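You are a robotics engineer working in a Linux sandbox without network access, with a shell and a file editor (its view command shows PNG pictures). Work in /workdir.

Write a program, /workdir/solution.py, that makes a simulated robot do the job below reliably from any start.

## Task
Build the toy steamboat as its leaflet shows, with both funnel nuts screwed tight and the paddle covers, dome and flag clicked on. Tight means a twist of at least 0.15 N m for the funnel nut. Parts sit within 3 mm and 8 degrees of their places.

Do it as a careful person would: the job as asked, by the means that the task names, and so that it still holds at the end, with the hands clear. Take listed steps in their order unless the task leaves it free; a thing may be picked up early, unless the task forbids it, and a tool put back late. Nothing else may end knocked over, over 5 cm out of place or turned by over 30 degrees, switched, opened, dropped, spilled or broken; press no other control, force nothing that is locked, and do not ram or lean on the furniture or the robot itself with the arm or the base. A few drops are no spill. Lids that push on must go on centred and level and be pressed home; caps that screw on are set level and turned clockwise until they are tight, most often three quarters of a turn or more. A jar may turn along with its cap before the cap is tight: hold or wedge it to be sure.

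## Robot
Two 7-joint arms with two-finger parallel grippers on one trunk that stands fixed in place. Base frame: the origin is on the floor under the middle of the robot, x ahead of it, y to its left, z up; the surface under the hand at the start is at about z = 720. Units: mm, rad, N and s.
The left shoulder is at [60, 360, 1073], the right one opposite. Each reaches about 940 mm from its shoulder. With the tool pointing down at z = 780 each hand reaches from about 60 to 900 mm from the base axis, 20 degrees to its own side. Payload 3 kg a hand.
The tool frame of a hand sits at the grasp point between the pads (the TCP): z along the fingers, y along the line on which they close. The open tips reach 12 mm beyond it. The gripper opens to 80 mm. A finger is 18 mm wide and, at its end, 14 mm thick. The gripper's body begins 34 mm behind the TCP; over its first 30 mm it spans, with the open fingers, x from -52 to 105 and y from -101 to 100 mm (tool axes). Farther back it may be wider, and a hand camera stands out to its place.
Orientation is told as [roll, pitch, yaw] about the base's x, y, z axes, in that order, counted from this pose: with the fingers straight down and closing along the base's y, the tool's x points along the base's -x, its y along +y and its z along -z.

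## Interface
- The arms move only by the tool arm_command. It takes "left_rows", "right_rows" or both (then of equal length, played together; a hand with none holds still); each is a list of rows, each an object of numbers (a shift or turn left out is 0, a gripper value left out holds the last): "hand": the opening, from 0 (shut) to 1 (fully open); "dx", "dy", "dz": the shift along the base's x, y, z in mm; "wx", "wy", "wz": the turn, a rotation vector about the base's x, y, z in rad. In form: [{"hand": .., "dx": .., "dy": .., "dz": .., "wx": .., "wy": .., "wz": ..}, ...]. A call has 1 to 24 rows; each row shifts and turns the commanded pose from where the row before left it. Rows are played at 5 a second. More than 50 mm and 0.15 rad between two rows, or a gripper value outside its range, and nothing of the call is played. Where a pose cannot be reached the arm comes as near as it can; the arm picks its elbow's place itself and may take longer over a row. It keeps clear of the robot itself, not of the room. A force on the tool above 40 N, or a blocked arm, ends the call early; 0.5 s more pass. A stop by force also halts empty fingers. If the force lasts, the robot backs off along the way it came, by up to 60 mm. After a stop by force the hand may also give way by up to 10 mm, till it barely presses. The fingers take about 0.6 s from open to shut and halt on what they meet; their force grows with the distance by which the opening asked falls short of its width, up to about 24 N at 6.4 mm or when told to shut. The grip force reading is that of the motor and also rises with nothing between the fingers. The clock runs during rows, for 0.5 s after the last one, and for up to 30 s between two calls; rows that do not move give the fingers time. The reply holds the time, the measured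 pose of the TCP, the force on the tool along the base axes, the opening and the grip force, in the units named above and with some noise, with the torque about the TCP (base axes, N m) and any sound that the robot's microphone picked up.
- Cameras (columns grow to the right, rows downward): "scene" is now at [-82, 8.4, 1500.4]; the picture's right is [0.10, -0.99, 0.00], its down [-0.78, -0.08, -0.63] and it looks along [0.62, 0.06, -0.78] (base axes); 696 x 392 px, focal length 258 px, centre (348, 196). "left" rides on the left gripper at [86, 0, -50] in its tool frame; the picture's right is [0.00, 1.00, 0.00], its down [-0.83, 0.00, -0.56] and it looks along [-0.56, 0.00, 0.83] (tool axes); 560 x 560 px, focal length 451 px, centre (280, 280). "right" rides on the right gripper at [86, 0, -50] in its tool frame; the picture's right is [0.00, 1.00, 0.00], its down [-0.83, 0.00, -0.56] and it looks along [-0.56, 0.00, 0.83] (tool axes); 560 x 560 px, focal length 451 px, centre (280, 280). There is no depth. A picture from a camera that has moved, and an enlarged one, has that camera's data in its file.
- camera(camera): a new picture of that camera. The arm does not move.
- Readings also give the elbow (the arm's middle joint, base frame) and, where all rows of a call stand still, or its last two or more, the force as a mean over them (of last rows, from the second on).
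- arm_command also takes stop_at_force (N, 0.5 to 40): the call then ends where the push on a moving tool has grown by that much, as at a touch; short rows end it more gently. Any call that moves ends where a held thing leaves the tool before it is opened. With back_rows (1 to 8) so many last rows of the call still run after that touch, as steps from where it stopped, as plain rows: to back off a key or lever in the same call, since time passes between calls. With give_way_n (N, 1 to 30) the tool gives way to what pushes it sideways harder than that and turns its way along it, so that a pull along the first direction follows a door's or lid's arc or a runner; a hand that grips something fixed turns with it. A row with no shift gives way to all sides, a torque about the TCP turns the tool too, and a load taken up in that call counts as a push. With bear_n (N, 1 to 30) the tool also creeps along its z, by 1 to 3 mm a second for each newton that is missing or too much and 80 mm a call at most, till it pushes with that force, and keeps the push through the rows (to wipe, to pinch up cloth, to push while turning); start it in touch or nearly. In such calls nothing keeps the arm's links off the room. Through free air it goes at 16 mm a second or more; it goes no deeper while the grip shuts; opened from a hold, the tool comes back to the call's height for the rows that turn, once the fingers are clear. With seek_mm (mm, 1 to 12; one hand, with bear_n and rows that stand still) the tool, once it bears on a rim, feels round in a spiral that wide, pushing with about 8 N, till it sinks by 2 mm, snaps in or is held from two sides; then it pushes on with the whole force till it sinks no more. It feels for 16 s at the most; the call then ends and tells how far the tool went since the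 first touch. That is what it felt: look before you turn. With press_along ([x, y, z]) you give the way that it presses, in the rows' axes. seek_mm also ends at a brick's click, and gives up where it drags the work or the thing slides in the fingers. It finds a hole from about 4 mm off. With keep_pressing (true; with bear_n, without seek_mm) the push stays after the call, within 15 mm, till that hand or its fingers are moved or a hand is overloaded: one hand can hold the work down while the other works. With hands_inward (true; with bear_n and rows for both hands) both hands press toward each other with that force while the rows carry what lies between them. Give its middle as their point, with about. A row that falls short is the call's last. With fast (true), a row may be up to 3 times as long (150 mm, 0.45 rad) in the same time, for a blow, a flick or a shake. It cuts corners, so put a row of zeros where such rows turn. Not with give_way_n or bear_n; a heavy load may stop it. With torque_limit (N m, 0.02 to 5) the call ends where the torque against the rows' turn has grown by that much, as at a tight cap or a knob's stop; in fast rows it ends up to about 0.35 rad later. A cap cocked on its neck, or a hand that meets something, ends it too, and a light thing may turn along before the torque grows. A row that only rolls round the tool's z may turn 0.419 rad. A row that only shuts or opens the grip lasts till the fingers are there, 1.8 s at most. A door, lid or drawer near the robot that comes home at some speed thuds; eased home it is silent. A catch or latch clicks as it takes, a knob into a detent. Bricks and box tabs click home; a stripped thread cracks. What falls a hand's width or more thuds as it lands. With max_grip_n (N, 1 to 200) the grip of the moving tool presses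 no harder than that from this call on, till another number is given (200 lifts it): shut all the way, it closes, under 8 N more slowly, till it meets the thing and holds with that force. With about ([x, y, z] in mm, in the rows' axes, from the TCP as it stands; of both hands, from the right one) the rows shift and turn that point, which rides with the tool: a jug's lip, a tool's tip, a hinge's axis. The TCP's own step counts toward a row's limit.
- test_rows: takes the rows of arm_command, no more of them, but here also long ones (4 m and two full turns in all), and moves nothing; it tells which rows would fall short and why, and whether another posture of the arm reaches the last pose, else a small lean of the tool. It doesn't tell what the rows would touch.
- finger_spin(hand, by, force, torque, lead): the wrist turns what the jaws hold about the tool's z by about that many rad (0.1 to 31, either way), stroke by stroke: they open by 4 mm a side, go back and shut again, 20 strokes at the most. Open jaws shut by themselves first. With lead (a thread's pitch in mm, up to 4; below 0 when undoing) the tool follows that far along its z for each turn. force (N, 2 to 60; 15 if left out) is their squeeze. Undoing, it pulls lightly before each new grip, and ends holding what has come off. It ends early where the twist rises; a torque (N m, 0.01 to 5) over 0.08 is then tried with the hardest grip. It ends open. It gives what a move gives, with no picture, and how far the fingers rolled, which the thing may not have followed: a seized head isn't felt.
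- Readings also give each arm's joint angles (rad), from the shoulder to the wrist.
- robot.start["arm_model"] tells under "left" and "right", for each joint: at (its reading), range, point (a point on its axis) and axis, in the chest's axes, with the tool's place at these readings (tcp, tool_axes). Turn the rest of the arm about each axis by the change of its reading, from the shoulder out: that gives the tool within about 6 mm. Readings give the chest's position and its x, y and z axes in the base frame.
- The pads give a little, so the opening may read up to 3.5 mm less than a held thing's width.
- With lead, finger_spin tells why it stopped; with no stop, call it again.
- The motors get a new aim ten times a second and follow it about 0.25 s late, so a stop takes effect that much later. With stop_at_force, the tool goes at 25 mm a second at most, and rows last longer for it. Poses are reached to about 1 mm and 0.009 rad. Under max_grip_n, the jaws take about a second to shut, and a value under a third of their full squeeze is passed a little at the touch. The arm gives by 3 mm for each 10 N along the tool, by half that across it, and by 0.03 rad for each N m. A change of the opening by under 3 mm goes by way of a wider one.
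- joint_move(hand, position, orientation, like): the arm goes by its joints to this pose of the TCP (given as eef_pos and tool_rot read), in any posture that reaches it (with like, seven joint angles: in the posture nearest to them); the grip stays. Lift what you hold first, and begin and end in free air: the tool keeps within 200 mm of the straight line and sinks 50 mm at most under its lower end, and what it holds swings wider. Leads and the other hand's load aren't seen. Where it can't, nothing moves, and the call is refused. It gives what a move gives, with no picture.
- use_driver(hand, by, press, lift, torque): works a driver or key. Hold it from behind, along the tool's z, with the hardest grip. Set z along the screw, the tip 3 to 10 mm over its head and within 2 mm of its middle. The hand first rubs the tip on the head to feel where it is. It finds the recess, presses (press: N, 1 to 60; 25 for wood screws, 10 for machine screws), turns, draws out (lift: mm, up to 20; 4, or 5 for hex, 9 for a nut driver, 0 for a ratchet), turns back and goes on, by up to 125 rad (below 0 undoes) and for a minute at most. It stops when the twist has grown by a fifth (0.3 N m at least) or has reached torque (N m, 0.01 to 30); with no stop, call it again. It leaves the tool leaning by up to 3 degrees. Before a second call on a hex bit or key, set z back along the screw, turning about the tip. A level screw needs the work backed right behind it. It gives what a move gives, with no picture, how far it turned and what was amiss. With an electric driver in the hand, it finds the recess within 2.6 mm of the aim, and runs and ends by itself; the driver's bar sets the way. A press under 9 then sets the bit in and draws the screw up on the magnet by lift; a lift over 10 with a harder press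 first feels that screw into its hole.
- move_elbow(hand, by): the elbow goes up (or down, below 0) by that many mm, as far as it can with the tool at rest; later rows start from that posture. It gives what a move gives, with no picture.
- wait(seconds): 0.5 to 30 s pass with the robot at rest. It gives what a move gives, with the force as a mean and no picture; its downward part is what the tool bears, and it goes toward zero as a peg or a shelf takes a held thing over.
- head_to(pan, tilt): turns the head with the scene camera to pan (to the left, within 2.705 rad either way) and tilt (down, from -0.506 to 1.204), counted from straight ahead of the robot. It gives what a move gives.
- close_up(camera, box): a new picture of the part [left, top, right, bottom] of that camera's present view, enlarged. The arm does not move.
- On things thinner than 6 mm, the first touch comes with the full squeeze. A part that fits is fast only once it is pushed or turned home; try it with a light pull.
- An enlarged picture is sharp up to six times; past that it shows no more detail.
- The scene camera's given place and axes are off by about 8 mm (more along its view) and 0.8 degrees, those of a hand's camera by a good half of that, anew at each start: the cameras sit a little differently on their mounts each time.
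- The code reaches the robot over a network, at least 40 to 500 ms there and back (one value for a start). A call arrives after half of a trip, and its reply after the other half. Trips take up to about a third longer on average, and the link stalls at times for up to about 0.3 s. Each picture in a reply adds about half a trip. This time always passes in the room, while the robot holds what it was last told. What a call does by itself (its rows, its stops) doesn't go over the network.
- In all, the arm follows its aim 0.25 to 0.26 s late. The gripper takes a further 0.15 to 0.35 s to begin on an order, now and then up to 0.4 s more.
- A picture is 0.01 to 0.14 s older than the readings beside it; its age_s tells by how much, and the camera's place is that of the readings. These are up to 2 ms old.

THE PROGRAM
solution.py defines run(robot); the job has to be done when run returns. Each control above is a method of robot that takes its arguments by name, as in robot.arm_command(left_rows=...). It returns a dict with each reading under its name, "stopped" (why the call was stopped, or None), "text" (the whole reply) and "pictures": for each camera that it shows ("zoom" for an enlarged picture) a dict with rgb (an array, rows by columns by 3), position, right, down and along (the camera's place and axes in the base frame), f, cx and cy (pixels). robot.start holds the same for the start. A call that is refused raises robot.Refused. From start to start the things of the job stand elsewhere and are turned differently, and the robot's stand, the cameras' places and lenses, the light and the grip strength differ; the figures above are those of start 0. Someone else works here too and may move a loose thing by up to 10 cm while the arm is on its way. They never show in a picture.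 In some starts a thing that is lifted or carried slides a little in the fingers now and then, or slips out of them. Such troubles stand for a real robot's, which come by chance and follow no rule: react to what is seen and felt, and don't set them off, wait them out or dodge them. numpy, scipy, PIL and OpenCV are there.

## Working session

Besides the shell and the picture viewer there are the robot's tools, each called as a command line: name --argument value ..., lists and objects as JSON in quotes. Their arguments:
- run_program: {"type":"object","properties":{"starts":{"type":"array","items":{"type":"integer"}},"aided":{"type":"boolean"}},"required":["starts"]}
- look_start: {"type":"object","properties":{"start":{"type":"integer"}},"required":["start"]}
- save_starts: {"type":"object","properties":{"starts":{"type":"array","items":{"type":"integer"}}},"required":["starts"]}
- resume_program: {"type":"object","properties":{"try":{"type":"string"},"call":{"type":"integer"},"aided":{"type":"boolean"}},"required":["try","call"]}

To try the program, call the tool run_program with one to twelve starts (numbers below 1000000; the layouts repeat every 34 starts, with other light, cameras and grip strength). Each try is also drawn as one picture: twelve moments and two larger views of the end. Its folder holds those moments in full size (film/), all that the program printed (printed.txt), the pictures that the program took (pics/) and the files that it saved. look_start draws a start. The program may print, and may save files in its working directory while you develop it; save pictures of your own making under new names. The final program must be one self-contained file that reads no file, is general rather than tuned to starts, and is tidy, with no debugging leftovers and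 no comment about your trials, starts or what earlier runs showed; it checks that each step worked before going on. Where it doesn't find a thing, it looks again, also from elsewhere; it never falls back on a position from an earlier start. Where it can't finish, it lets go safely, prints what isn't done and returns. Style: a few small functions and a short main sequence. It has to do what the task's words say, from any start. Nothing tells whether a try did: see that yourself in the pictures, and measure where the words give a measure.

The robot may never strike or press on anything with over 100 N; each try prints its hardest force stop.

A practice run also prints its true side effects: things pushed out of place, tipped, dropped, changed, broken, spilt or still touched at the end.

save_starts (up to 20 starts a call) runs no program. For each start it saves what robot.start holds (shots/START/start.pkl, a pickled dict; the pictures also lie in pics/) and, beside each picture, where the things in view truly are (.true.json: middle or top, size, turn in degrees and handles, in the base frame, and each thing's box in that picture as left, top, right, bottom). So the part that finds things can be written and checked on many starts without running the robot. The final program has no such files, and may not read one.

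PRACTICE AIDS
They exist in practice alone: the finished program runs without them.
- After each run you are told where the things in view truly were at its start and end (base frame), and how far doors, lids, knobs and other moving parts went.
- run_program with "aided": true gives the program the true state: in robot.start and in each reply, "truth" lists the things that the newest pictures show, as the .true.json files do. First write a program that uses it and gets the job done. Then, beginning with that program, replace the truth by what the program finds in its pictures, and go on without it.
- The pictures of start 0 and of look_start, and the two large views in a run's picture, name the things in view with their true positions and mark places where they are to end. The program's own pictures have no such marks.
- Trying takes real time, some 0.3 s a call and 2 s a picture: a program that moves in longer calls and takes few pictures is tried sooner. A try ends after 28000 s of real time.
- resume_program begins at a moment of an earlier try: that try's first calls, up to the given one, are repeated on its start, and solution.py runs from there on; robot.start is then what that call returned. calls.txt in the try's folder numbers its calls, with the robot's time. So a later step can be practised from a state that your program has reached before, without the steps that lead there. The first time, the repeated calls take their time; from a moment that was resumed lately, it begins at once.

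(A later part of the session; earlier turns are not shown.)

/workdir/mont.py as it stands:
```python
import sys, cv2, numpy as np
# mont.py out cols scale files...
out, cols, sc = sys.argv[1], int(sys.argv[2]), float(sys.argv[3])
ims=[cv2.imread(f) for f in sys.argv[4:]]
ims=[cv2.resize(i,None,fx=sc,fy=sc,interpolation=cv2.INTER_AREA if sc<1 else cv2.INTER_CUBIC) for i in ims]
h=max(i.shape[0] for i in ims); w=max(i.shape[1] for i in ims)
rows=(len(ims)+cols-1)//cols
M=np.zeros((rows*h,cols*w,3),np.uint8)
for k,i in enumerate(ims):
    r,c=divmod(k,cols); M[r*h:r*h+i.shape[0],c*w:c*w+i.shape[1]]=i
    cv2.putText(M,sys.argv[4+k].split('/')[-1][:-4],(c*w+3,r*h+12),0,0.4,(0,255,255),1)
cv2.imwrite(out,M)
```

View /workdir/m.png

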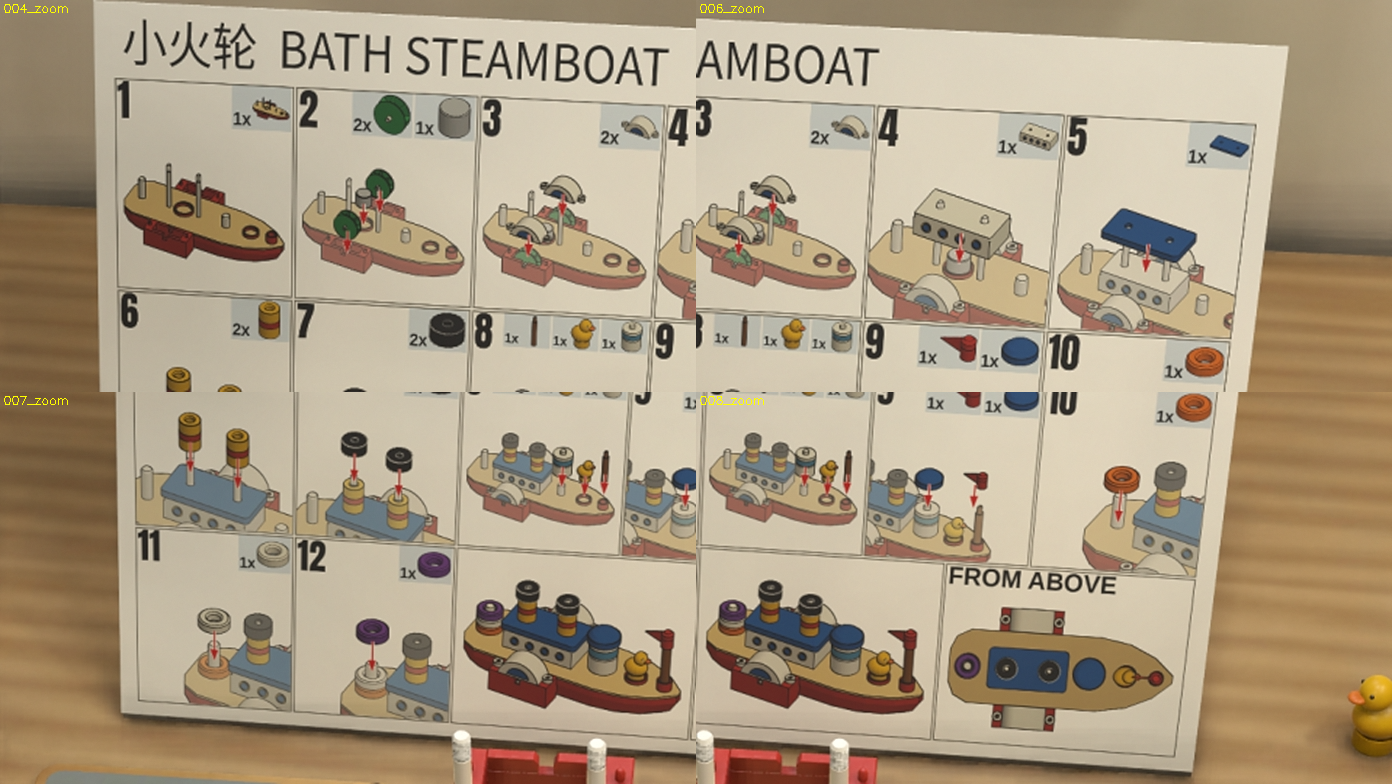

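View /workdir/runs/004_start0/pics/010_right.png

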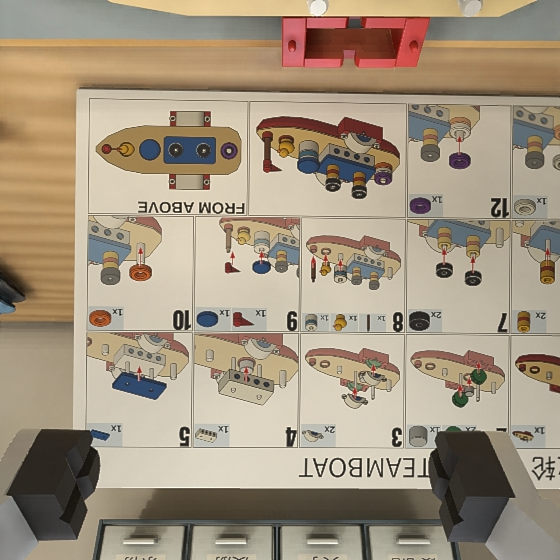

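```bash
cd /workdir/runs/004_start0/pics; python3 -c "
import cv2,numpy as np
ims=[cv2.rotate(cv2.imread(f'{k:03d}_zoom.png'),cv2.ROTATE_180) for k in (14,11,16,12)]
cv2.imwrite('/workdir/m.png',np.vstack([np.hstack(ims[:2]),np.hstack(ims[2:])]))
"
cd /workdir; python3 -c "
import cv2,numpy as np,pickle
ims=[]
for s in range(20):
    d=pickle.load(open(f'shots/{s}/start.pkl','rb'))
    im=d['pictures']['scene']['rgb'][60:260,210:510,::-1]
    ims.append(cv2.resize(im,None,fx=1.4,fy=1.4,interpolation=cv2.INTER_CUBIC))
cv2.imwrite('m2.png',np.vstack([np.hstack(ims[i*4:i*4+4]) for i in range(5)]))
"
```

```text
(no output)
```

View /workdir/m.png

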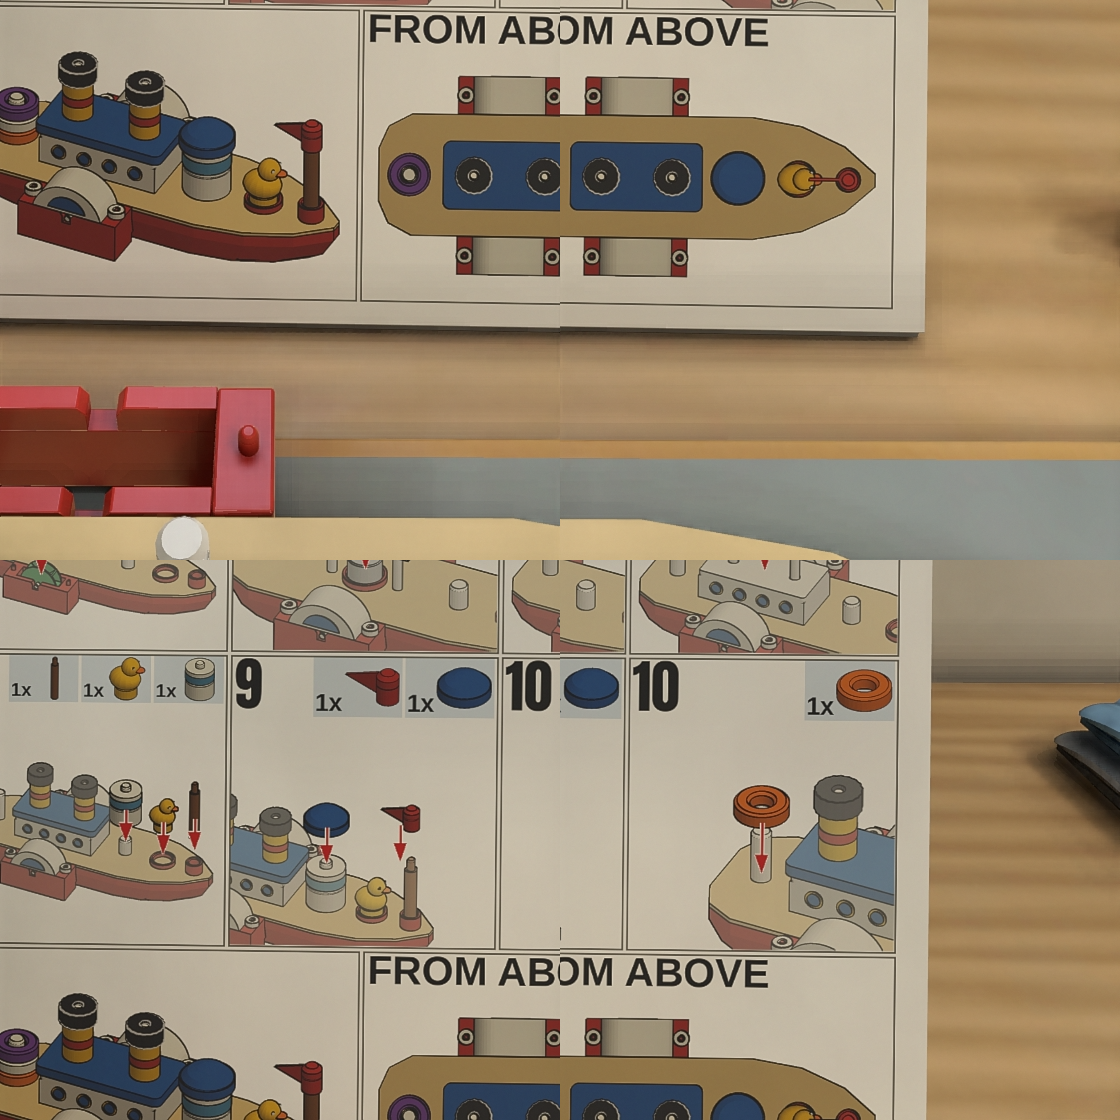

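View /workdir/m2.png

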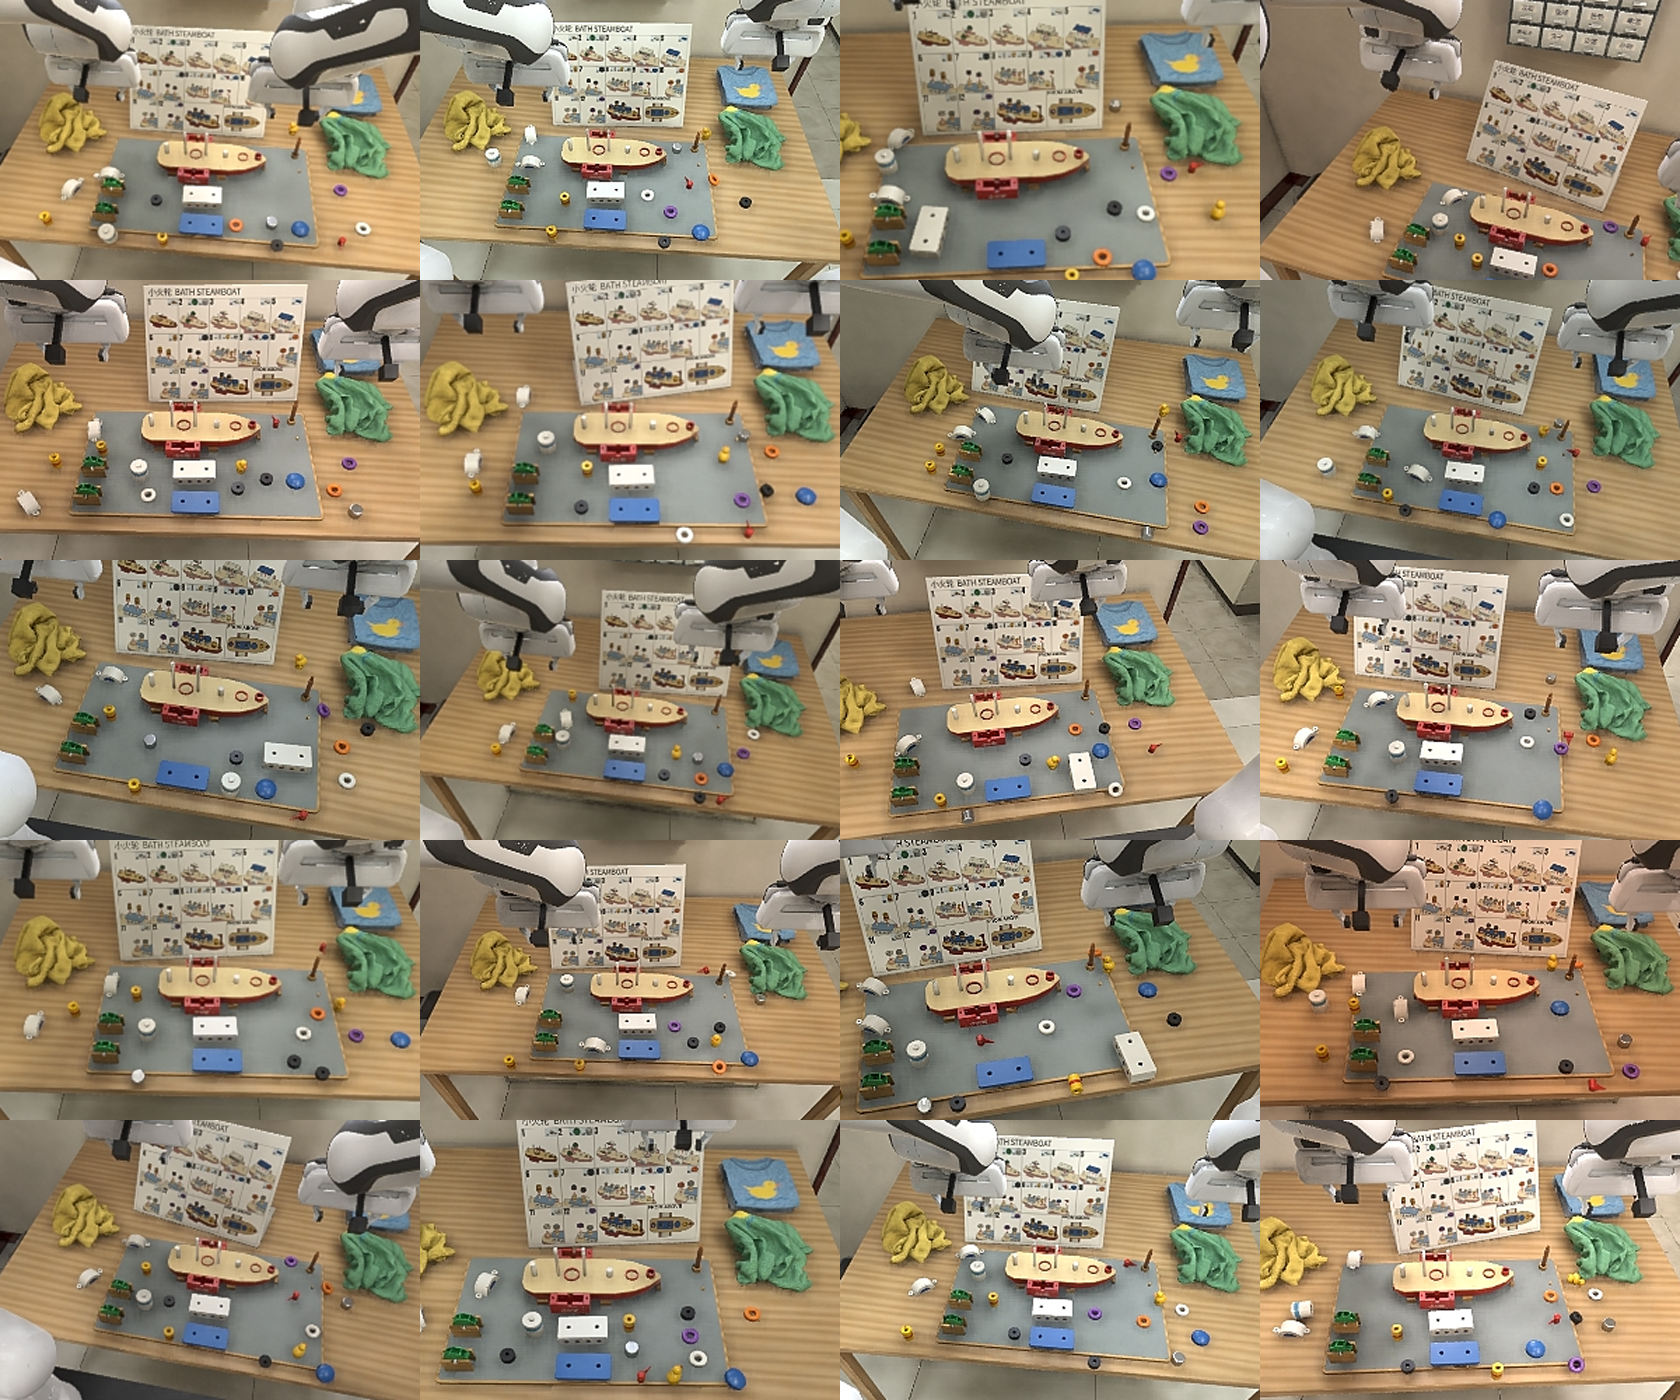

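```bash
cd /workdir; cat > tab.py <<'EOF'
import json,pickle,sys,collections,os
T=collections.defaultdict(list)
for s in sorted(int(x) for x in os.listdir('shots')):
    seen=set()
    for c in ('scene','left','right'):
        for t in json.load(open(f'shots/{s}/pics/000_{c}.true.json'))['things']:
            k=(t['name'],tuple(t['centre']))
            if k in seen: continue
            seen.add(k); T[t['name']].append((s,t))
for n,l in T.items():
    print(n,set(tuple(t['size']) for s,t in l), set(k for s,t in l for k in t))
    print('  '+'; '.join(f"{s}:{t['centre'][0]:.0f},{t['centre'][1]:.0f},{t['centre'][2]:.0f} y{t['yaw']:.0f}"+(f" T{t['tilt']}" if t['tilt'] else '') for s,t in l))
EOF
python3 tab.py
```

```text
ballast weight {(28.0, 28.0, 22.0)} {'centre', 'size', 'foot_top_z', 'tilt', 'name', 'box', 'yaw'}
  0:431,-114,740 y-81; 1:624,-136,740 y21; 2:770,-241,731 y48; 3:474,-339,731 y48; 4:402,-351,731 y-52; 5:577,-316,740 y147; 6:354,-176,734 y87 T90; 7:635,-184,731 y-132; 8:383,200,740 y176; 9:531,-134,740 y-44; 10:254,109,734 y95 T90; 11:825,-157,731 y-176; 12:369,129,736 y165 T28; 13:660,-401,731 y143; 14:368,118,735 y3 T25; 15:519,-422,731 y-110; 16:485,-288,731 y86; 17:401,-35,740 y139; 18:388,-294,731 y11; 19:483,-409,731 y-84
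steamboat cabin {(100.0, 52.0, 28.0)} {'centre', 'size', 'foot_top_z', 'tilt', 'name', 'box', 'yaw'}
  0:495,65,743 y-88; 1:445,65,743 y-88; 2:417,174,743 y172; 3:495,65,743 y-88; 4:495,15,743 y-88; 5:445,-35,743 y-88; 6:495,65,743 y-88; 7:395,65,743 y-88; 8:393,-104,743 y-87; 9:545,65,743 y-88; 10:328,-175,743 y178; 11:495,115,743 y-88; 12:495,-35,743 y-88; 13:545,-35,743 y-88; 14:398,-304,743 y-178; 15:545,-85,743 y-88; 16:395,65,743 y-88; 17:445,65,743 y-88; 18:495,15,743 y-88; 19:495,-35,743 y-88
cabin roof {(108.0, 56.0, 8.0)} {'centre', 'size', 'foot_top_z', 'tilt', 'name', 'box', 'yaw'}
  0:411,60,741 y-90; 1:361,60,741 y-90; 2:361,10,741 y-90; 3:411,60,741 y-90; 4:411,10,741 y-90; 5:361,-40,741 y-90; 6:411,60,741 y-90; 7:311,60,741 y-90; 8:311,110,741 y-90; 9:461,60,741 y-90; 10:311,10,741 y-90; 11:411,110,741 y-90; 12:411,-40,741 y-90; 13:461,-40,741 y-90; 14:411,-40,741 y-90; 15:461,-90,741 y-90; 16:311,60,741 y-90; 17:361,60,741 y-90; 18:411,10,741 y-90; 19:411,-40,741 y-90
steamboat funnel {(24.0, 23.0, 34.0)} {'centre', 'size', 'foot_top_z', 'tilt', 'name', 'box', 'yaw'}
  0:361,150,737 y162; 0:394,456,737 y0; 1:413,171,746 y-30; 1:316,191,737 y13; 2:307,-88,737 y86; 2:411,334,737 y-3; 3:515,201,746 y39; 3:472,145,746 y-102; 4:527,359,737 y-80; 4:563,248,746 y-179; 5:465,66,746 y-44; 5:418,315,737 y-144; 6:434,398,737 y119; 6:500,397,737 y-13; 7:466,-134,746 y-71; 7:292,245,746 y-176; 8:268,205,737 y46; 8:441,309,746 y178; 9:722,260,746 y28; 9:480,425,737 y69; 10:445,399,737 y-113; 10:297,169,746 y64; 11:412,491,737 y-47; 11:678,437,737 y42; 12:598,157,746 y-17; 12:551,304,737 y168; 13:412,291,737 y63; 13:407,111,737 y9; 14:363,-173,731 y89 T90; 14:429,290,737 y98; 15:630,192,746 y25; 15:500,248,737 y72; 16:296,149,746 y-54; 16:483,258,746 y72; 17:462,-30,746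 y-121; 17:403,427,737 y-98; 18:512,171,746 y150; 18:392,368,737 y40; 19:364,-129,737 y155; 19:469,88,746 y-161
paddle wheel {(48.0, 28.0, 48.0)} {'centre', 'size', 'foot_top_z', 'tilt', 'name', 'box', 'yaw'}
  0:500,306,759 y-90 T11; 0:420,306,759 y-90 T11; 1:450,306,759 y-90 T11; 1:370,306,759 y-90 T11; 2:450,256,759 y-90 T11; 2:370,256,759 y-90 T11; 3:500,306,759 y-90 T11; 3:420,306,759 y-90 T11; 4:500,256,759 y-90 T11; 4:420,256,759 y-90 T11; 5:450,206,759 y-90 T11; 5:370,206,759 y-90 T11; 6:500,306,759 y-90 T11; 6:420,306,759 y-90 T11; 7:400,306,759 y-90 T11; 7:320,306,759 y-90 T11; 8:400,356,759 y-90 T11; 8:320,356,759 y-90 T11; 9:550,306,759 y-90 T11; 9:470,306,759 y-90 T11; 10:400,256,759 y-90 T11; 10:320,256,759 y-90 T11; 11:500,356,759 y-90 T11; 11:420,356,759 y-90 T11; 12:500,206,759 y-90 T11; 12:420,206,759 y-90 T11; 13:550,206,759 y-90 T11; 13:470,206,759 y-90 T11; 14:500,206,759 y-90 T11; 14:420,206,759 y-90 T11; 15:550,156,759 y-90 T11; 15:470,156,759 y-90 T11; 16:400,306,759 y-90 T11; 16:320,306,759 y-90 T11; 17:450,306,759 y-90 T11; 17:370,306,759 y-90 T11; 18:500,256,759 y-90 T11; 18:420,256,759 y-90 T11; 19:500,206,759 y-90 T11; 19:420,206,759 y-90 T11
steamboat wheelhouse {(38.0, 38.0, 48.0)} {'centre', 'size', 'foot_top_z', 'tilt', 'name', 'box', 'yaw'}
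  0:359,284,748 y-77 T16; 1:550,404,744 y-83; 2:596,283,753 y-7; 3:549,262,753 y105; 4:490,145,753 y-90; 5:541,166,753 y-107; 6:385,240,753 y-173; 7:346,432,744 y-5; 8:301,8,753 y-13; 9:533,245,753 y89; 10:332,108,753 y-41; 11:480,222,753 y-57; 12:482,119,753 y-171; 13:690,175,753 y-2; 14:480,125,753 y-59; 15:652,280,744 y-155; 16:379,234,753 y-156; 17:452,168,753 y-37; 18:606,229,753 y-123; 19:552,321,739 y6 T90
steamboat mast {(12.0, 12.0, 78.0)} {'centre', 'size', 'foot_top_z', 'tilt', 'name', 'box', 'yaw'}
  0:680,-190,768 y-90; 1:630,-190,768 y-90; 2:630,-240,768 y-90; 3:680,-190,768 y-90; 4:680,-240,768 y-90; 5:630,-290,768 y-90; 6:680,-190,768 y-90; 7:580,-190,768 y-90; 8:580,-140,768 y-90; 9:730,-190,768 y-90; 10:580,-240,768 y-90; 11:680,-140,768 y-90; 12:680,-290,768 y-90; 13:730,-290,768 y-90; 14:680,-290,768 y-90; 15:730,-340,768 y-90; 16:580,-190,768 y-90; 17:630,-190,768 y-90; 18:680,-240,768 y-90; 19:680,-290,768 y-90
orange lifebuoy {(35.0, 33.0, 11.0)} {'centre', 'size', 'foot_top_z', 'tilt', 'name', 'box', 'yaw'}
  0:420,-26,734 y83; 1:517,-236,732 y67 T29; 2:349,-150,734 y-138; 3:510,-18,734 y11; 4:462,-316,725 y-175; 5:537,-380,725 y-83; 6:462,-314,725 y-180; 7:402,-179,734 y123; 8:454,-228,725 y-126; 9:467,-143,734 y82; 10:468,-188,734 y51; 11:605,-262,725 y133; 12:555,-285,734 y-90; 13:419,-244,731 y-102 T21; 14:729,-315,731 y23 T23; 15:775,-368,733 y153 T31; 16:526,-237,732 y-99 T26; 17:504,-299,725 y92; 18:489,-220,734 y55; 19:574,-289,734 y-86
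white lifebuoy {(35.0, 33.0, 11.0)} {'centre', 'size', 'foot_top_z', 'tilt', 'name', 'box', 'yaw'}
  0:445,-342,725 y-175; 1:448,-49,734 y-138; 2:443,-250,734 y-27; 3:596,-316,725 y-81; 4:431,120,734 y-72; 5:309,-146,725 y160; 6:490,-115,734 y-90; 7:315,-205,734 y-137; 8:368,-236,725 y-118; 9:659,-302,725 y176; 10:277,-249,733 y-60 T37; 11:568,-92,734 y-106; 12:494,-241,734 y127; 13:769,-331,731 y105 T25; 14:512,-147,734 y69; 15:486,68,734 y64; 16:380,-199,734 y-107; 17:384,-167,734 y86; 18:543,-327,725 y-65; 19:583,-406,725 y-98
purple lifebuoy {(35.0, 33.0, 11.0)} {'centre', 'size', 'foot_top_z', 'tilt', 'name', 'box', 'yaw'}
  0:566,-305,725 y128; 1:399,-110,734 y90; 2:552,-323,725 y41; 3:692,-145,734 y-25; 4:545,-368,725 y93; 5:392,-280,734 y-171; 6:402,-306,725 y63; 7:433,-279,725 y82; 8:547,-184,733 y-17 T33; 9:581,-265,725 y29; 10:471,-358,725 y-28; 11:560,-177,734 y168; 12:499,-367,725 y78; 13:547,-139,734 y-152; 14:607,-231,734 y-1; 15:442,-415,725 y69; 16:600,-136,734 y3; 17:439,-157,734 y-44; 18:501,-96,734 y20; 19:376,-306,733 y-70 T32
duck captain {(28.0, 25.0, 43.0)} {'centre', 'size', 'foot_top_z', 'tilt', 'name', 'box', 'yaw'}
  0:790,-192,741 y107; 1:693,-230,741 y105; 2:440,-394,741 y-19; 3:408,-214,750 y-174; 4:513,-98,750 y-151; 5:507,-254,750 y-20; 6:791,-224,741 y105; 7:582,-135,750 y-140; 8:695,-123,741 y113; 9:535,-74,750 y12; 10:365,-109,750 y-99; 11:544,-296,741 y-11; 12:585,-341,741 y-176; 13:493,-243,750 y142; 14:663,-329,750 y44; 15:764,-300,750 y-4; 16:311,-165,750 y-42; 17:339,-115,750 y-46; 18:559,-266,750 y90; 19:631,-368,733 y164 T90
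funnel nut {(30.0, 30.0, 14.0)} {'centre', 'size', 'foot_top_z', 'tilt', 'name', 'box', 'yaw'}
  0:479,186,736 y-76; 0:374,-126,733 y-131 T31; 1:313,-93,727 y-161; 1:448,-315,727 y44; 2:404,-81,736 y-78; 2:459,-190,736 y91; 3:390,-128,736 y-48; 3:483,-260,727 y-59; 4:484,-157,736 y-154; 4:455,-88,736 y-167; 5:370,75,736 y174; 5:420,-341,732 y-8 T23; 6:508,205,736 y-157; 6:639,-202,736 y-124; 7:267,195,732 y78 T21; 7:391,-120,736 y-43; 8:514,-286,727 y-94; 8:378,4,736 y37; 9:465,-45,736 y-90; 9:414,-140,727 y-96; 10:390,-42,736 y106; 10:460,-267,736 y-149; 11:669,-98,736 y133; 11:368,211,732 y81 T21; 12:386,-267,736 y-107; 12:415,-210,736 y-90; 13:491,-184,736 y-79; 13:545,-263,736 y81; 14:487,-429,727 y10; 14:365,58,727 y75; 15:422,115,733 y179 T27; 15:450,-274,736 y-134; 16:397,173,736 y165; 16:275,-90,734 y-112 T35; 17:497,-157,736 y137; 17:387,213,736 y46; 18:418,104,736 y-51; 18:361,-95,727 y92; 19:506,-337,733 y72 T30; 19:384,63,736 y-3
paddle cover {(86.0, 31.0, 24.0)} {'centre', 'size', 'foot_top_z', 'tilt', 'name', 'box', 'yaw'}
  0:554,333,741 y-86; 1:540,295,741 y-86; 2:513,268,741 y81; 3:665,264,741 y-40; 4:411,399,732 y-138; 5:726,250,732 y179; 6:574,360,739 y98 T10; 7:379,190,741 y73; 8:484,485,732 y66; 9:632,261,741 y18; 10:480,261,741 y131; 11:514,475,732 y-21; 12:511,393,732 y-6; 13:666,311,732 y172; 14:588,222,741 y-120; 15:629,84,741 y-176; 16:436,412,732 y-31; 17:577,290,741 y-19; 18:553,378,732 y-47; 19:501,338,732 y-95
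```

```bash
cd /workdir; mkdir -p dev
cat > dev/xbase.py <<'EOF'
import numpy as np, pickle
from scipy.spatial.transform import Rotation as Rot
R0 = np.diag([-1.,1,-1])
CAMP = np.array([86.,0,-50]); TILT = 0.597
class X:
    def __init__(s, robot):
        s.robot=robot; s.r=robot.start; s.log=[]
    def pose(s,h):
        return np.array(s.r[h+"_eef_pos"]), Rot.from_euler("xyz", s.r[h+"_tool_rot"]).as_matrix()
    def go(s,h,p,R=None,hand=None,step=45,**kw):
        p0,Rc=s.pose(h)
        d=np.array(p)-p0
        w=Rot.from_matrix(R@Rc.T).as_rotvec() if R is not None else np.zeros(3)
        n=int(max(1,np.ceil(np.linalg.norm(d)/step),np.ceil(np.linalg.norm(w)/0.14)))
        row=dict(dx=d[0]/n,dy=d[1]/n,dz=d[2]/n,wx=w[0]/n,wy=w[1]/n,wz=w[2]/n)
        if hand is not None: row["hand"]=hand
        while n>0:
            k=min(n,24); n-=k
            s.r=s.robot.arm_command(**{h+"_rows":[row]*k},**kw)
            if s.r["stopped"]: print("STOP",s.r["stopped"]); break
        return s.r
    def look(s,h,t,dist,yaw,tilt):
        R=Rot.from_euler("z",np.radians(yaw)).as_matrix()@Rot.from_euler("y",TILT-np.radians(tilt)).as_matrix()
        al=R@R0@np.array([-np.sin(TILT),0,np.cos(TILT)])
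        p=np.array(t)-al*dist-R@R0@CAMP
        s.go(h,p,R); s.r=s.robot.wait(seconds=0.6)
        print(h,np.round(p),np.round(s.pose(h)[0]-p,1),np.round(Rot.from_matrix(s.pose(h)[1]@R.T).as_rotvec(),3))
    def snap(s,h,tag,box=None):
        r=s.robot.camera(camera=h) if box is None else s.robot.close_up(camera=h,box=box)
        p=r["pictures"][h if box is None else "zoom"]
        s.log.append(dict(tag=tag,hand=h,pic=p,r={k:v for k,v in s.r.items() if k!="pictures"}))
        return p
    def zoom(s,h,tag,t,size):
        import numpy as np
        p,R=s.pose(h); T=R@R0
        al=T@np.array([-np.sin(TILT),0,np.cos(TILT)]); ri=T[:,1]; dn=np.cross(al,ri)
        d=np.array(t)-(p+T@CAMP); f=s.robot.start["pictures"][h]["f"]
        u,v=280+f*d@ri/(d@al),280+f*d@dn/(d@al); w=f*size/2/(d@al)
        return s.snap(h,tag,[max(0,u-w),max(0,v-w),min(560,u+w),min(560,v+w)])
    def save(s):
        pickle.dump(s.log,open("log.pkl","wb"))
EOF
cat dev/xbase.py > solution.py; cat >> solution.py <<'EOF'
def run(robot):
    x=X(robot)
    x.go("left",[450,480,1050])
    H=[640,50,770]
    for yaw,tilt in ((0,0),(0,35),(45,35),(90,35),(90,5),(135,20),(180,10),(90,30),(0,30),(-45,30),(-20,55)):
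        x.look("right",H,330,yaw,tilt); x.snap("right",f"hull_{yaw}_{tilt}")
        x.zoom("right","stern",[640,150,790],130); x.zoom("right","mid",[640,70,790],170); x.zoom("right","bow",[640,-40,780],140)
    x.go("right",[450,-400,1050],np.eye(3))
    for yaw,tilt in ((0,0),(0,35),(-45,35),(-90,35),(-90,5),(-135,20),(-180,10),(-90,30),(0,30),(45,30)):
        x.look("left",H,330,yaw,tilt); x.snap("left",f"hull_{yaw}_{tilt}")
    x.save()
EOF
```

```text
(no output)
```

run_program --starts '[0]'

```text
start 0: the program ran to its end; ended at 83 s after 98 calls; force stops 0; side effects: none; picture: runs/005_start0/film.png
truly, at the start (base frame, mm): ballast weight middle [431.0, -114.0, 740.0], turned -81.0 degrees; steamboat cabin middle [495.0, 65.0, 743.0], turned -88.0 degrees; cabin roof middle [411.0, 60.0, 741.0], turned -90.0 degrees; steamboat funnel middle [361.0, 150.0, 737.0], turned 162.0 degrees; paddle wheel middle [500.0, 306.0, 759.0], turned -90.0 degrees; steamboat funnel middle [394.0, 456.0, 737.0], turned 0.0 degrees; paddle wheel middle [420.0, 306.0, 759.0], turned -90.0 degrees; steamboat wheelhouse middle [359.0, 284.0, 748.0], turned -77.0 degrees; steamboat mast middle [680.0, -190.0, 768.0], turned -90.0 degrees; orange lifebuoy middle [420.0, -26.0, 734.0], turned 83.0 degrees; white lifebuoy middle [445.0, -342.0, 725.0], turned -175.0 degrees; purple lifebuoy middle [566.0, -305.0, 725.0], turned 128.0 degrees; duck captain middle [790.0, -192.0, 741.0], turned 107.0 degrees; funnel nut middle [479.0, 186.0, 736.0], turned -76.0 degrees; paddle cover middle [554.0, 333.0, 741.0], turned -86.0 degrees; funnel nut middle [374.0, -126.0, 733.0], turned -131.0 degrees
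truly, at the end (base frame, mm): ballast weight middle [431.0, -114.0, 740.0], turned -81.0 degrees; steamboat cabin middle [495.0, 65.0, 743.0], turned -88.0 degrees; cabin roof middle [411.0, 60.0, 741.0], turned -90.0 degrees; steamboat funnel middle [361.0, 150.0, 737.0], turned 162.0 degrees; paddle wheel middle [500.0, 306.0, 759.0], turned -90.0 degrees; steamboat funnel middle [394.0, 456.0, 737.0], turned 0.0 degrees; paddle wheel middle [420.0, 306.0, 759.0], turned -90.0 degrees; steamboat wheelhouse middle [359.0, 284.0, 748.0], turned -77.0 degrees; steamboat mast middle [680.0, -190.0, 768.0], turned -90.0 degrees; orange lifebuoy middle [420.0, -26.0, 734.0], turned 83.0 degrees; white lifebuoy middle [445.0, -342.0, 725.0], turned -175.0 degrees; purple lifebuoy middle [566.0, -305.0, 725.0], turned 128.0 degrees; duck captain middle [790.0, -192.0, 741.0], turned 107.0 degrees; funnel nut middle [479.0, 186.0, 736.0], turned -76.0 degrees; paddle cover middle [554.0, 333.0, 741.0], turned -86.0 degrees; funnel nut middle [374.0, -126.0, 733.0], turned -131.0 degrees
right [ 683.   50. 1010.] [-32.5 -34.6   1.7] [ 0.    -0.119  0.004]
right [537.  50. 992.] [-0.5  0.9  0.2] [ 0.007 -0.    -0.005]
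right [567. -23. 992.] [-0.4  0.2 -1.4] [-0.006 -0.004  0.002]
right [640. -53. 992.] [0.5 0.3 0.1] [0.002 0.    0.   ]
right [ 640.   72. 1013.] [-1.4 -0.2  0.4] [-0.     0.003 -0.001]
right [ 670.   20. 1011.] [ 2.1  0.4 -0.1] [ 0.001 -0.004 -0.002]
right [ 639.   50. 1014.] [-0.6  0.8  0.6] [-0.005 -0.001  0.002]
right [ 640.  -33. 1000.] [ 0.4 -0.7 -1.4] [-0.004 -0.005  0.002]
right [ 557.   50. 1000.] [-0.1  0.2 -0.2] [ 0.005 -0.007  0.002]
right [ 581.  109. 1000.] [ 0.2 -0.7 -0.2] [-0.002  0.005 -0.007]
right [478. 109. 943.] [-0.   0.5 -0.1] [ 0.005  0.    -0.   ]
left [ 683.   50. 1010.] [-12.1  20.3   2. ] [-0.002 -0.028 -0.001]
left [537.  50. 992.] [-0.3  0.6  0.3] [ 0.004 -0.     0.   ]
left [567. 123. 992.] [ 1.4 -0.4  0.4] [-0.002  0.001  0.007]
left [640. 153. 992.] [0.7 0.1 0.5] [ 0.001  0.002 -0.007]
left [ 640.   28. 1013.] [-0.6  0.2 -0.3] [-0.004 -0.     0.004]
left [ 670.   80. 1011.] [-0.1 -0.9 -0.4] [ 0.001 -0.009 -0.003]
left [ 639.   50. 1014.] [-0.3  0.1 -0.1] [0.005 0.005 0.004]
left [ 640.  133. 1000.] [ 0.3  0.4 -0. ] [ 0.002 -0.007 -0.002]
left [ 557.   50. 1000.] [ 0.6  1.  -0.2] [-0.002 -0.001  0.001]
left [ 581.   -9. 1000.] [-0.6 -1.  -0. ] [-0.003  0.003  0.001]
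```

```bash
cd /workdir; ls runs/005_start0; cat > dev/lm.py <<'EOF'
import sys,pickle,cv2,numpy as np
# lm.py log cols scale idx...
L=pickle.load(open(sys.argv[1],'rb')); cols=int(sys.argv[2]); sc=float(sys.argv[3])
idx=[int(i) for i in sys.argv[4:]] or range(len(L))
ims=[]
for i in idx:
    im=np.ascontiguousarray(L[i]['pic']['rgb'][:,:,::-1])
    if sc!=1: im=cv2.resize(im,None,fx=sc,fy=sc,interpolation=cv2.INTER_AREA if sc<1 else cv2.INTER_CUBIC)
    cv2.putText(im,f"{i} {L[i]['tag']}",(3,14),0,0.5,(0,255,255),1); ims.append(im)
h=max(i.shape[0] for i in ims); w=max(i.shape[1] for i in ims)
M=np.zeros((-(-len(ims)//cols)*h,cols*w,3),np.uint8)
for k,i in enumerate(ims):
    r,c=divmod(k,cols); M[r*h:r*h+i.shape[0],c*w:c*w+i.shape[1]]=i
cv2.imwrite('/workdir/m.png',M)
EOF
python3 dev/lm.py runs/005_start0/log.pkl 3 1 4 16 40 41 42 43
```

```text
calls.txt
film
film.png
log.pkl
pics
printed.txt
solution.py
```

View /workdir/m.png

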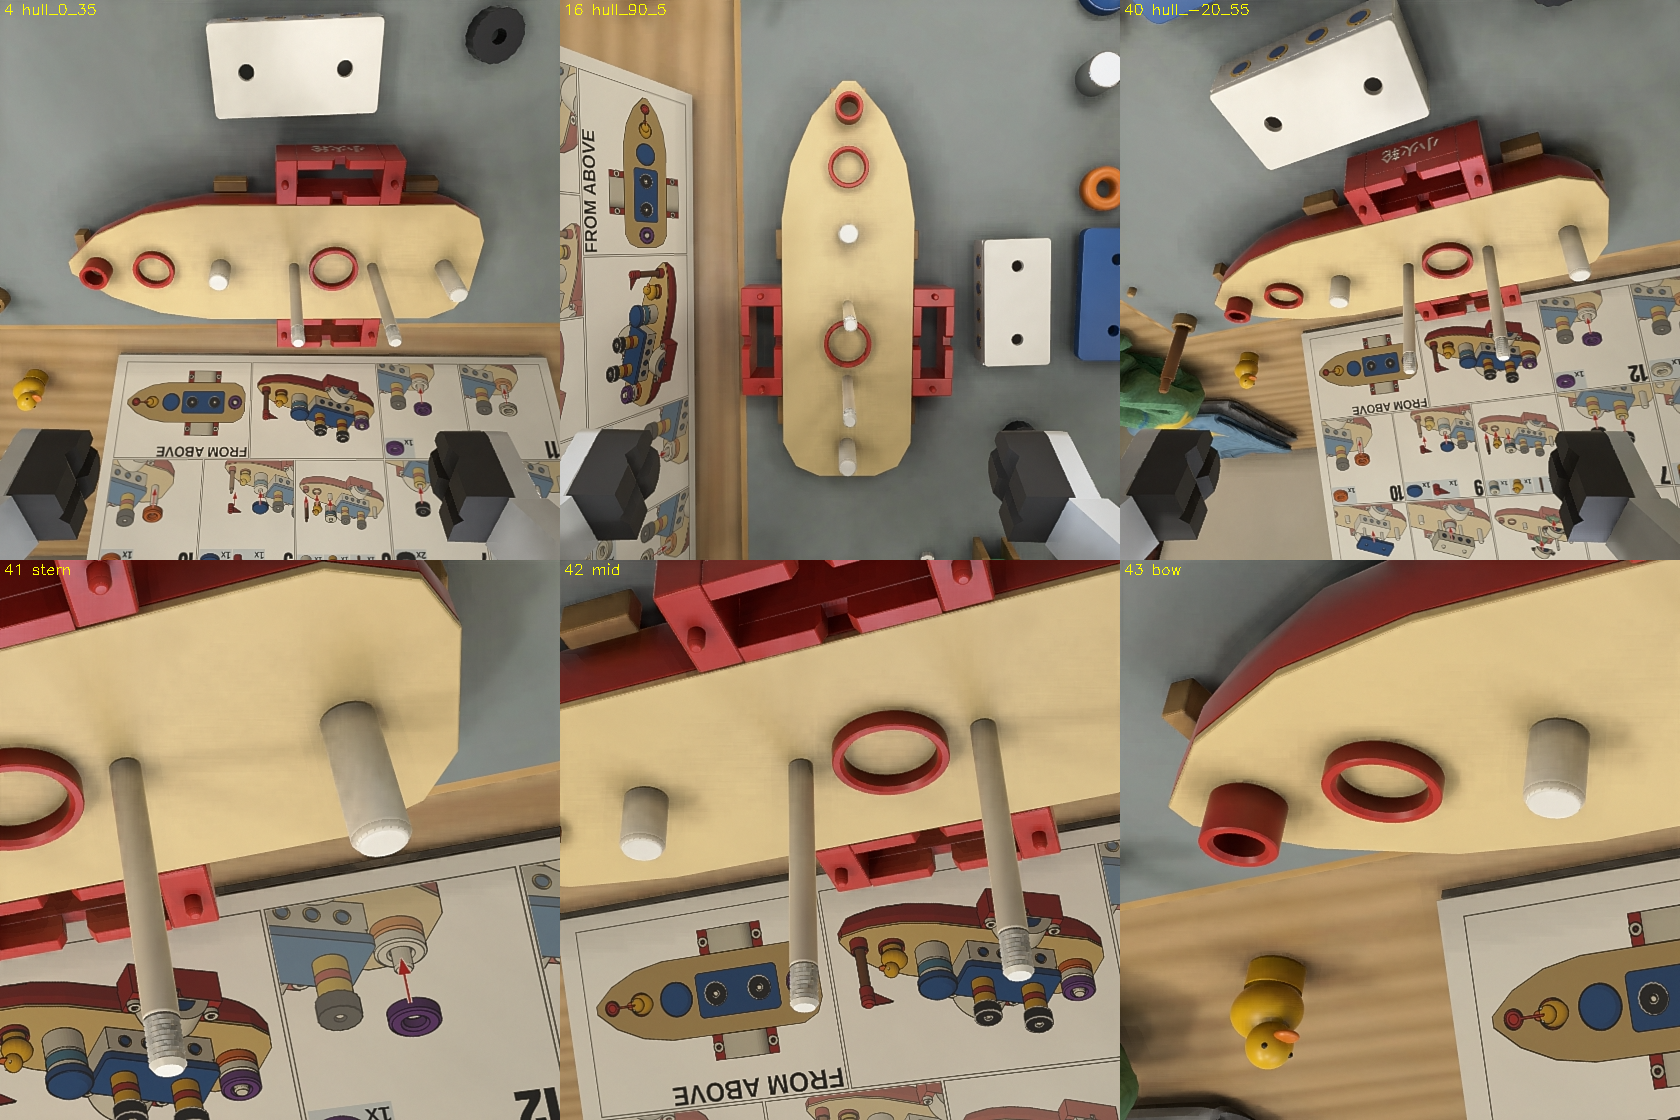

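```bash
cd /workdir; cat > dev/ba.py <<'EOF'
import sys,pickle,cv2,numpy as np
from scipy.spatial.transform import Rotation as Rot
from scipy.optimize import least_squares
L=pickle.load(open(sys.argv[1],'rb'))
L=[l for l in L if l['pic']['f']<600]
p=L[0]['pic']; print({k:v for k,v in p.items() if k!='rgb'})
sift=cv2.SIFT_create(contrastThreshold=0.02)
mask=np.full((560,560),255,np.uint8); mask[415:,:120]=0; mask[415:,415:]=0
F=[]
for l in L:
    g=cv2.cvtColor(l['pic']['rgb'],cv2.COLOR_RGB2GRAY); k,d=sift.detectAndCompute(g,mask)
    F.append((np.array([x.pt for x in k])-0.25,d))
def cam(l,c):
    p=l['pic']; A=np.array([p['right'],p['down'],p['along']]).T
    u,_,v=np.linalg.svd(A); A=u@v
    return p['position']+A@c[:3], A@Rot.from_rotvec(c[3:6]).as_matrix()
def rays(l,c,uv):
    o,A=cam(l,c); p=l['pic']
    x=(uv+0.5-[p['cx'],p['cy']])/(p['f']*(1+c[6])); x=x*(1+c[7]*(x**2).sum(1,keepdims=True))
    d=np.c_[x,np.ones(len(x))]@A.T
    return o,d/np.linalg.norm(d,axis=1,keepdims=True)
M=[]
bf=cv2.BFMatcher()
for i in range(len(L)):
    for j in range(i):
        if np.linalg.norm(L[i]['pic']['position']-L[j]['pic']['position'])<30: continue
        m=[a for a,b in bf.knnMatch(F[i][1],F[j][1],k=2) if a.distance<0.7*b.distance]
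        if len(m)>8: M.append([i,j,F[i][0][[a.queryIdx for a in m]],F[j][0][[a.trainIdx for a in m]]])
def res(x,lst=False):
    C={'right':x[:8],'left':x[8:16]}; out=[]
    for i,j,a,b in M:
        o1,d1=rays(L[i],C[L[i]['hand']],a); o2,d2=rays(L[j],C[L[j]['hand']],b)
        n=np.cross(d1,d2); n/=np.linalg.norm(n,axis=1,keepdims=True)
        out.append(n@(o1-o2))
    return out if lst else np.concatenate(out)
x=np.zeros(16)
for free in (False,True):
  for th in (10,2,1):
    w=np.array([.01]*3+[1]*3+[1 if free else 1e4]*2); w=np.r_[w,w]
    s=least_squares(lambda x:np.r_[res(x),x*w],x,loss='cauchy',f_scale=th/3,x_scale=np.tile([1,1,1,.01,.01,.01,.01,.01],2)); x=s.x
  r=res(x); print(len(r),np.median(abs(r)),np.round(x,4))
  if not free: np.save(sys.argv[1]+'.cal.npy',x)
print([ (i,j,len(r),round(float(np.median(r)),2)) for (i,j,_,_),r in zip(M,res(x,True)) if len(r)>60][:60])
EOF
python3 dev/ba.py runs/005_start0/log.pkl
```

```text
{'position': array([ 598.5,   15.5, 1096. ]), 'right': array([-3.4e-03,  1.0e+00,  6.0e-04]), 'down': array([0.9929, 0.0032, 0.1188]), 'along': array([ 0.1188,  0.001 , -0.9929]), 'f': 450.9, 'cx': 280.0, 'cy': 280.0, 'age_s': 0.094}
23950 0.576179322293207 [ 4.7566e+00 -2.0435e+00  2.4541e+00  4.4000e-03 -2.2000e-03 -2.3000e-03
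 -1.7100e-02  1.3700e-02  2.0974e+00  5.2831e+00 -1.2520e+00  1.1000e-03
 -5.1000e-03  7.9000e-03  1.0600e-02 -4.0200e-02]
23950 0.5762572863632553 [ 4.7568e+00 -2.0407e+00  2.5036e+00  4.5000e-03 -2.2000e-03 -2.3000e-03
 -1.7200e-02  1.3900e-02  2.0959e+00  5.2799e+00 -1.2554e+00  1.1000e-03
 -5.1000e-03  7.9000e-03  1.0600e-02 -4.0100e-02]
[(1, 0, 119, 0.55), (2, 0, 145, 0.04), (2, 1, 241, 0.05), (3, 0, 97, -0.12), (3, 1, 80, -0.03), (3, 2, 140, -0.07), (4, 0, 166, 0.06), (4, 1, 103, 0.47), (4, 2, 122, 0.34), (4, 3, 91, 0.34), (5, 0, 99, -0.23), (5, 1, 81, 0.51), (5, 2, 74, -0.14), (5, 3, 89, 0.14), (5, 4, 137, -0.12), (6, 0, 123, 0.03), (6, 1, 90, 0.59), (6, 2, 80, 0.15), (6, 4, 164, -0.09), (6, 5, 139, 0.11), (7, 0, 109, -0.13), (7, 1, 101, 0.3), (7, 2, 138, 0.07), (7, 4, 123, 0.18), (7, 5, 105, -0.2), (7, 6, 70, 0.05), (8, 0, 138, 0.59), (8, 2, 181, -0.11), (8, 3, 97, 0.06), (8, 4, 139, 0.47), (8, 5, 81, 0.39), (8, 6, 110, 0.6), (8, 7, 96, 0.17), (9, 0, 113, 0.25), (9, 1, 204, 0.1), (9, 2, 128, -0.09), (9, 3, 75, 0.07), (9, 4, 114, 0.05), (9, 5, 66, 0.29), (9, 6, 95, 0.22), (9, 7, 103, -0.0), (9, 8, 175, 0.19), (10, 0, 92, 0.52), (10, 1, 203, -0.09), (10, 2, 127, -0.03), (10, 3, 69, -0.02), (10, 4, 88, 0.34), (10, 5, 67, 0.26), (10, 6, 72, 0.36), (10, 7, 68, 0.24), (10, 8, 165, -0.01), (10, 9, 158, 0.29), (11, 0, 143, -0.26), (11, 1, 91, 0.23), (11, 2, 118, 0.11), (11, 3, 71, 0.06), (11, 4, 177, -0.34), (11, 5, 75, -0.39), (11, 6, 159, -0.06), (11, 7, 86, -0.04)]
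```

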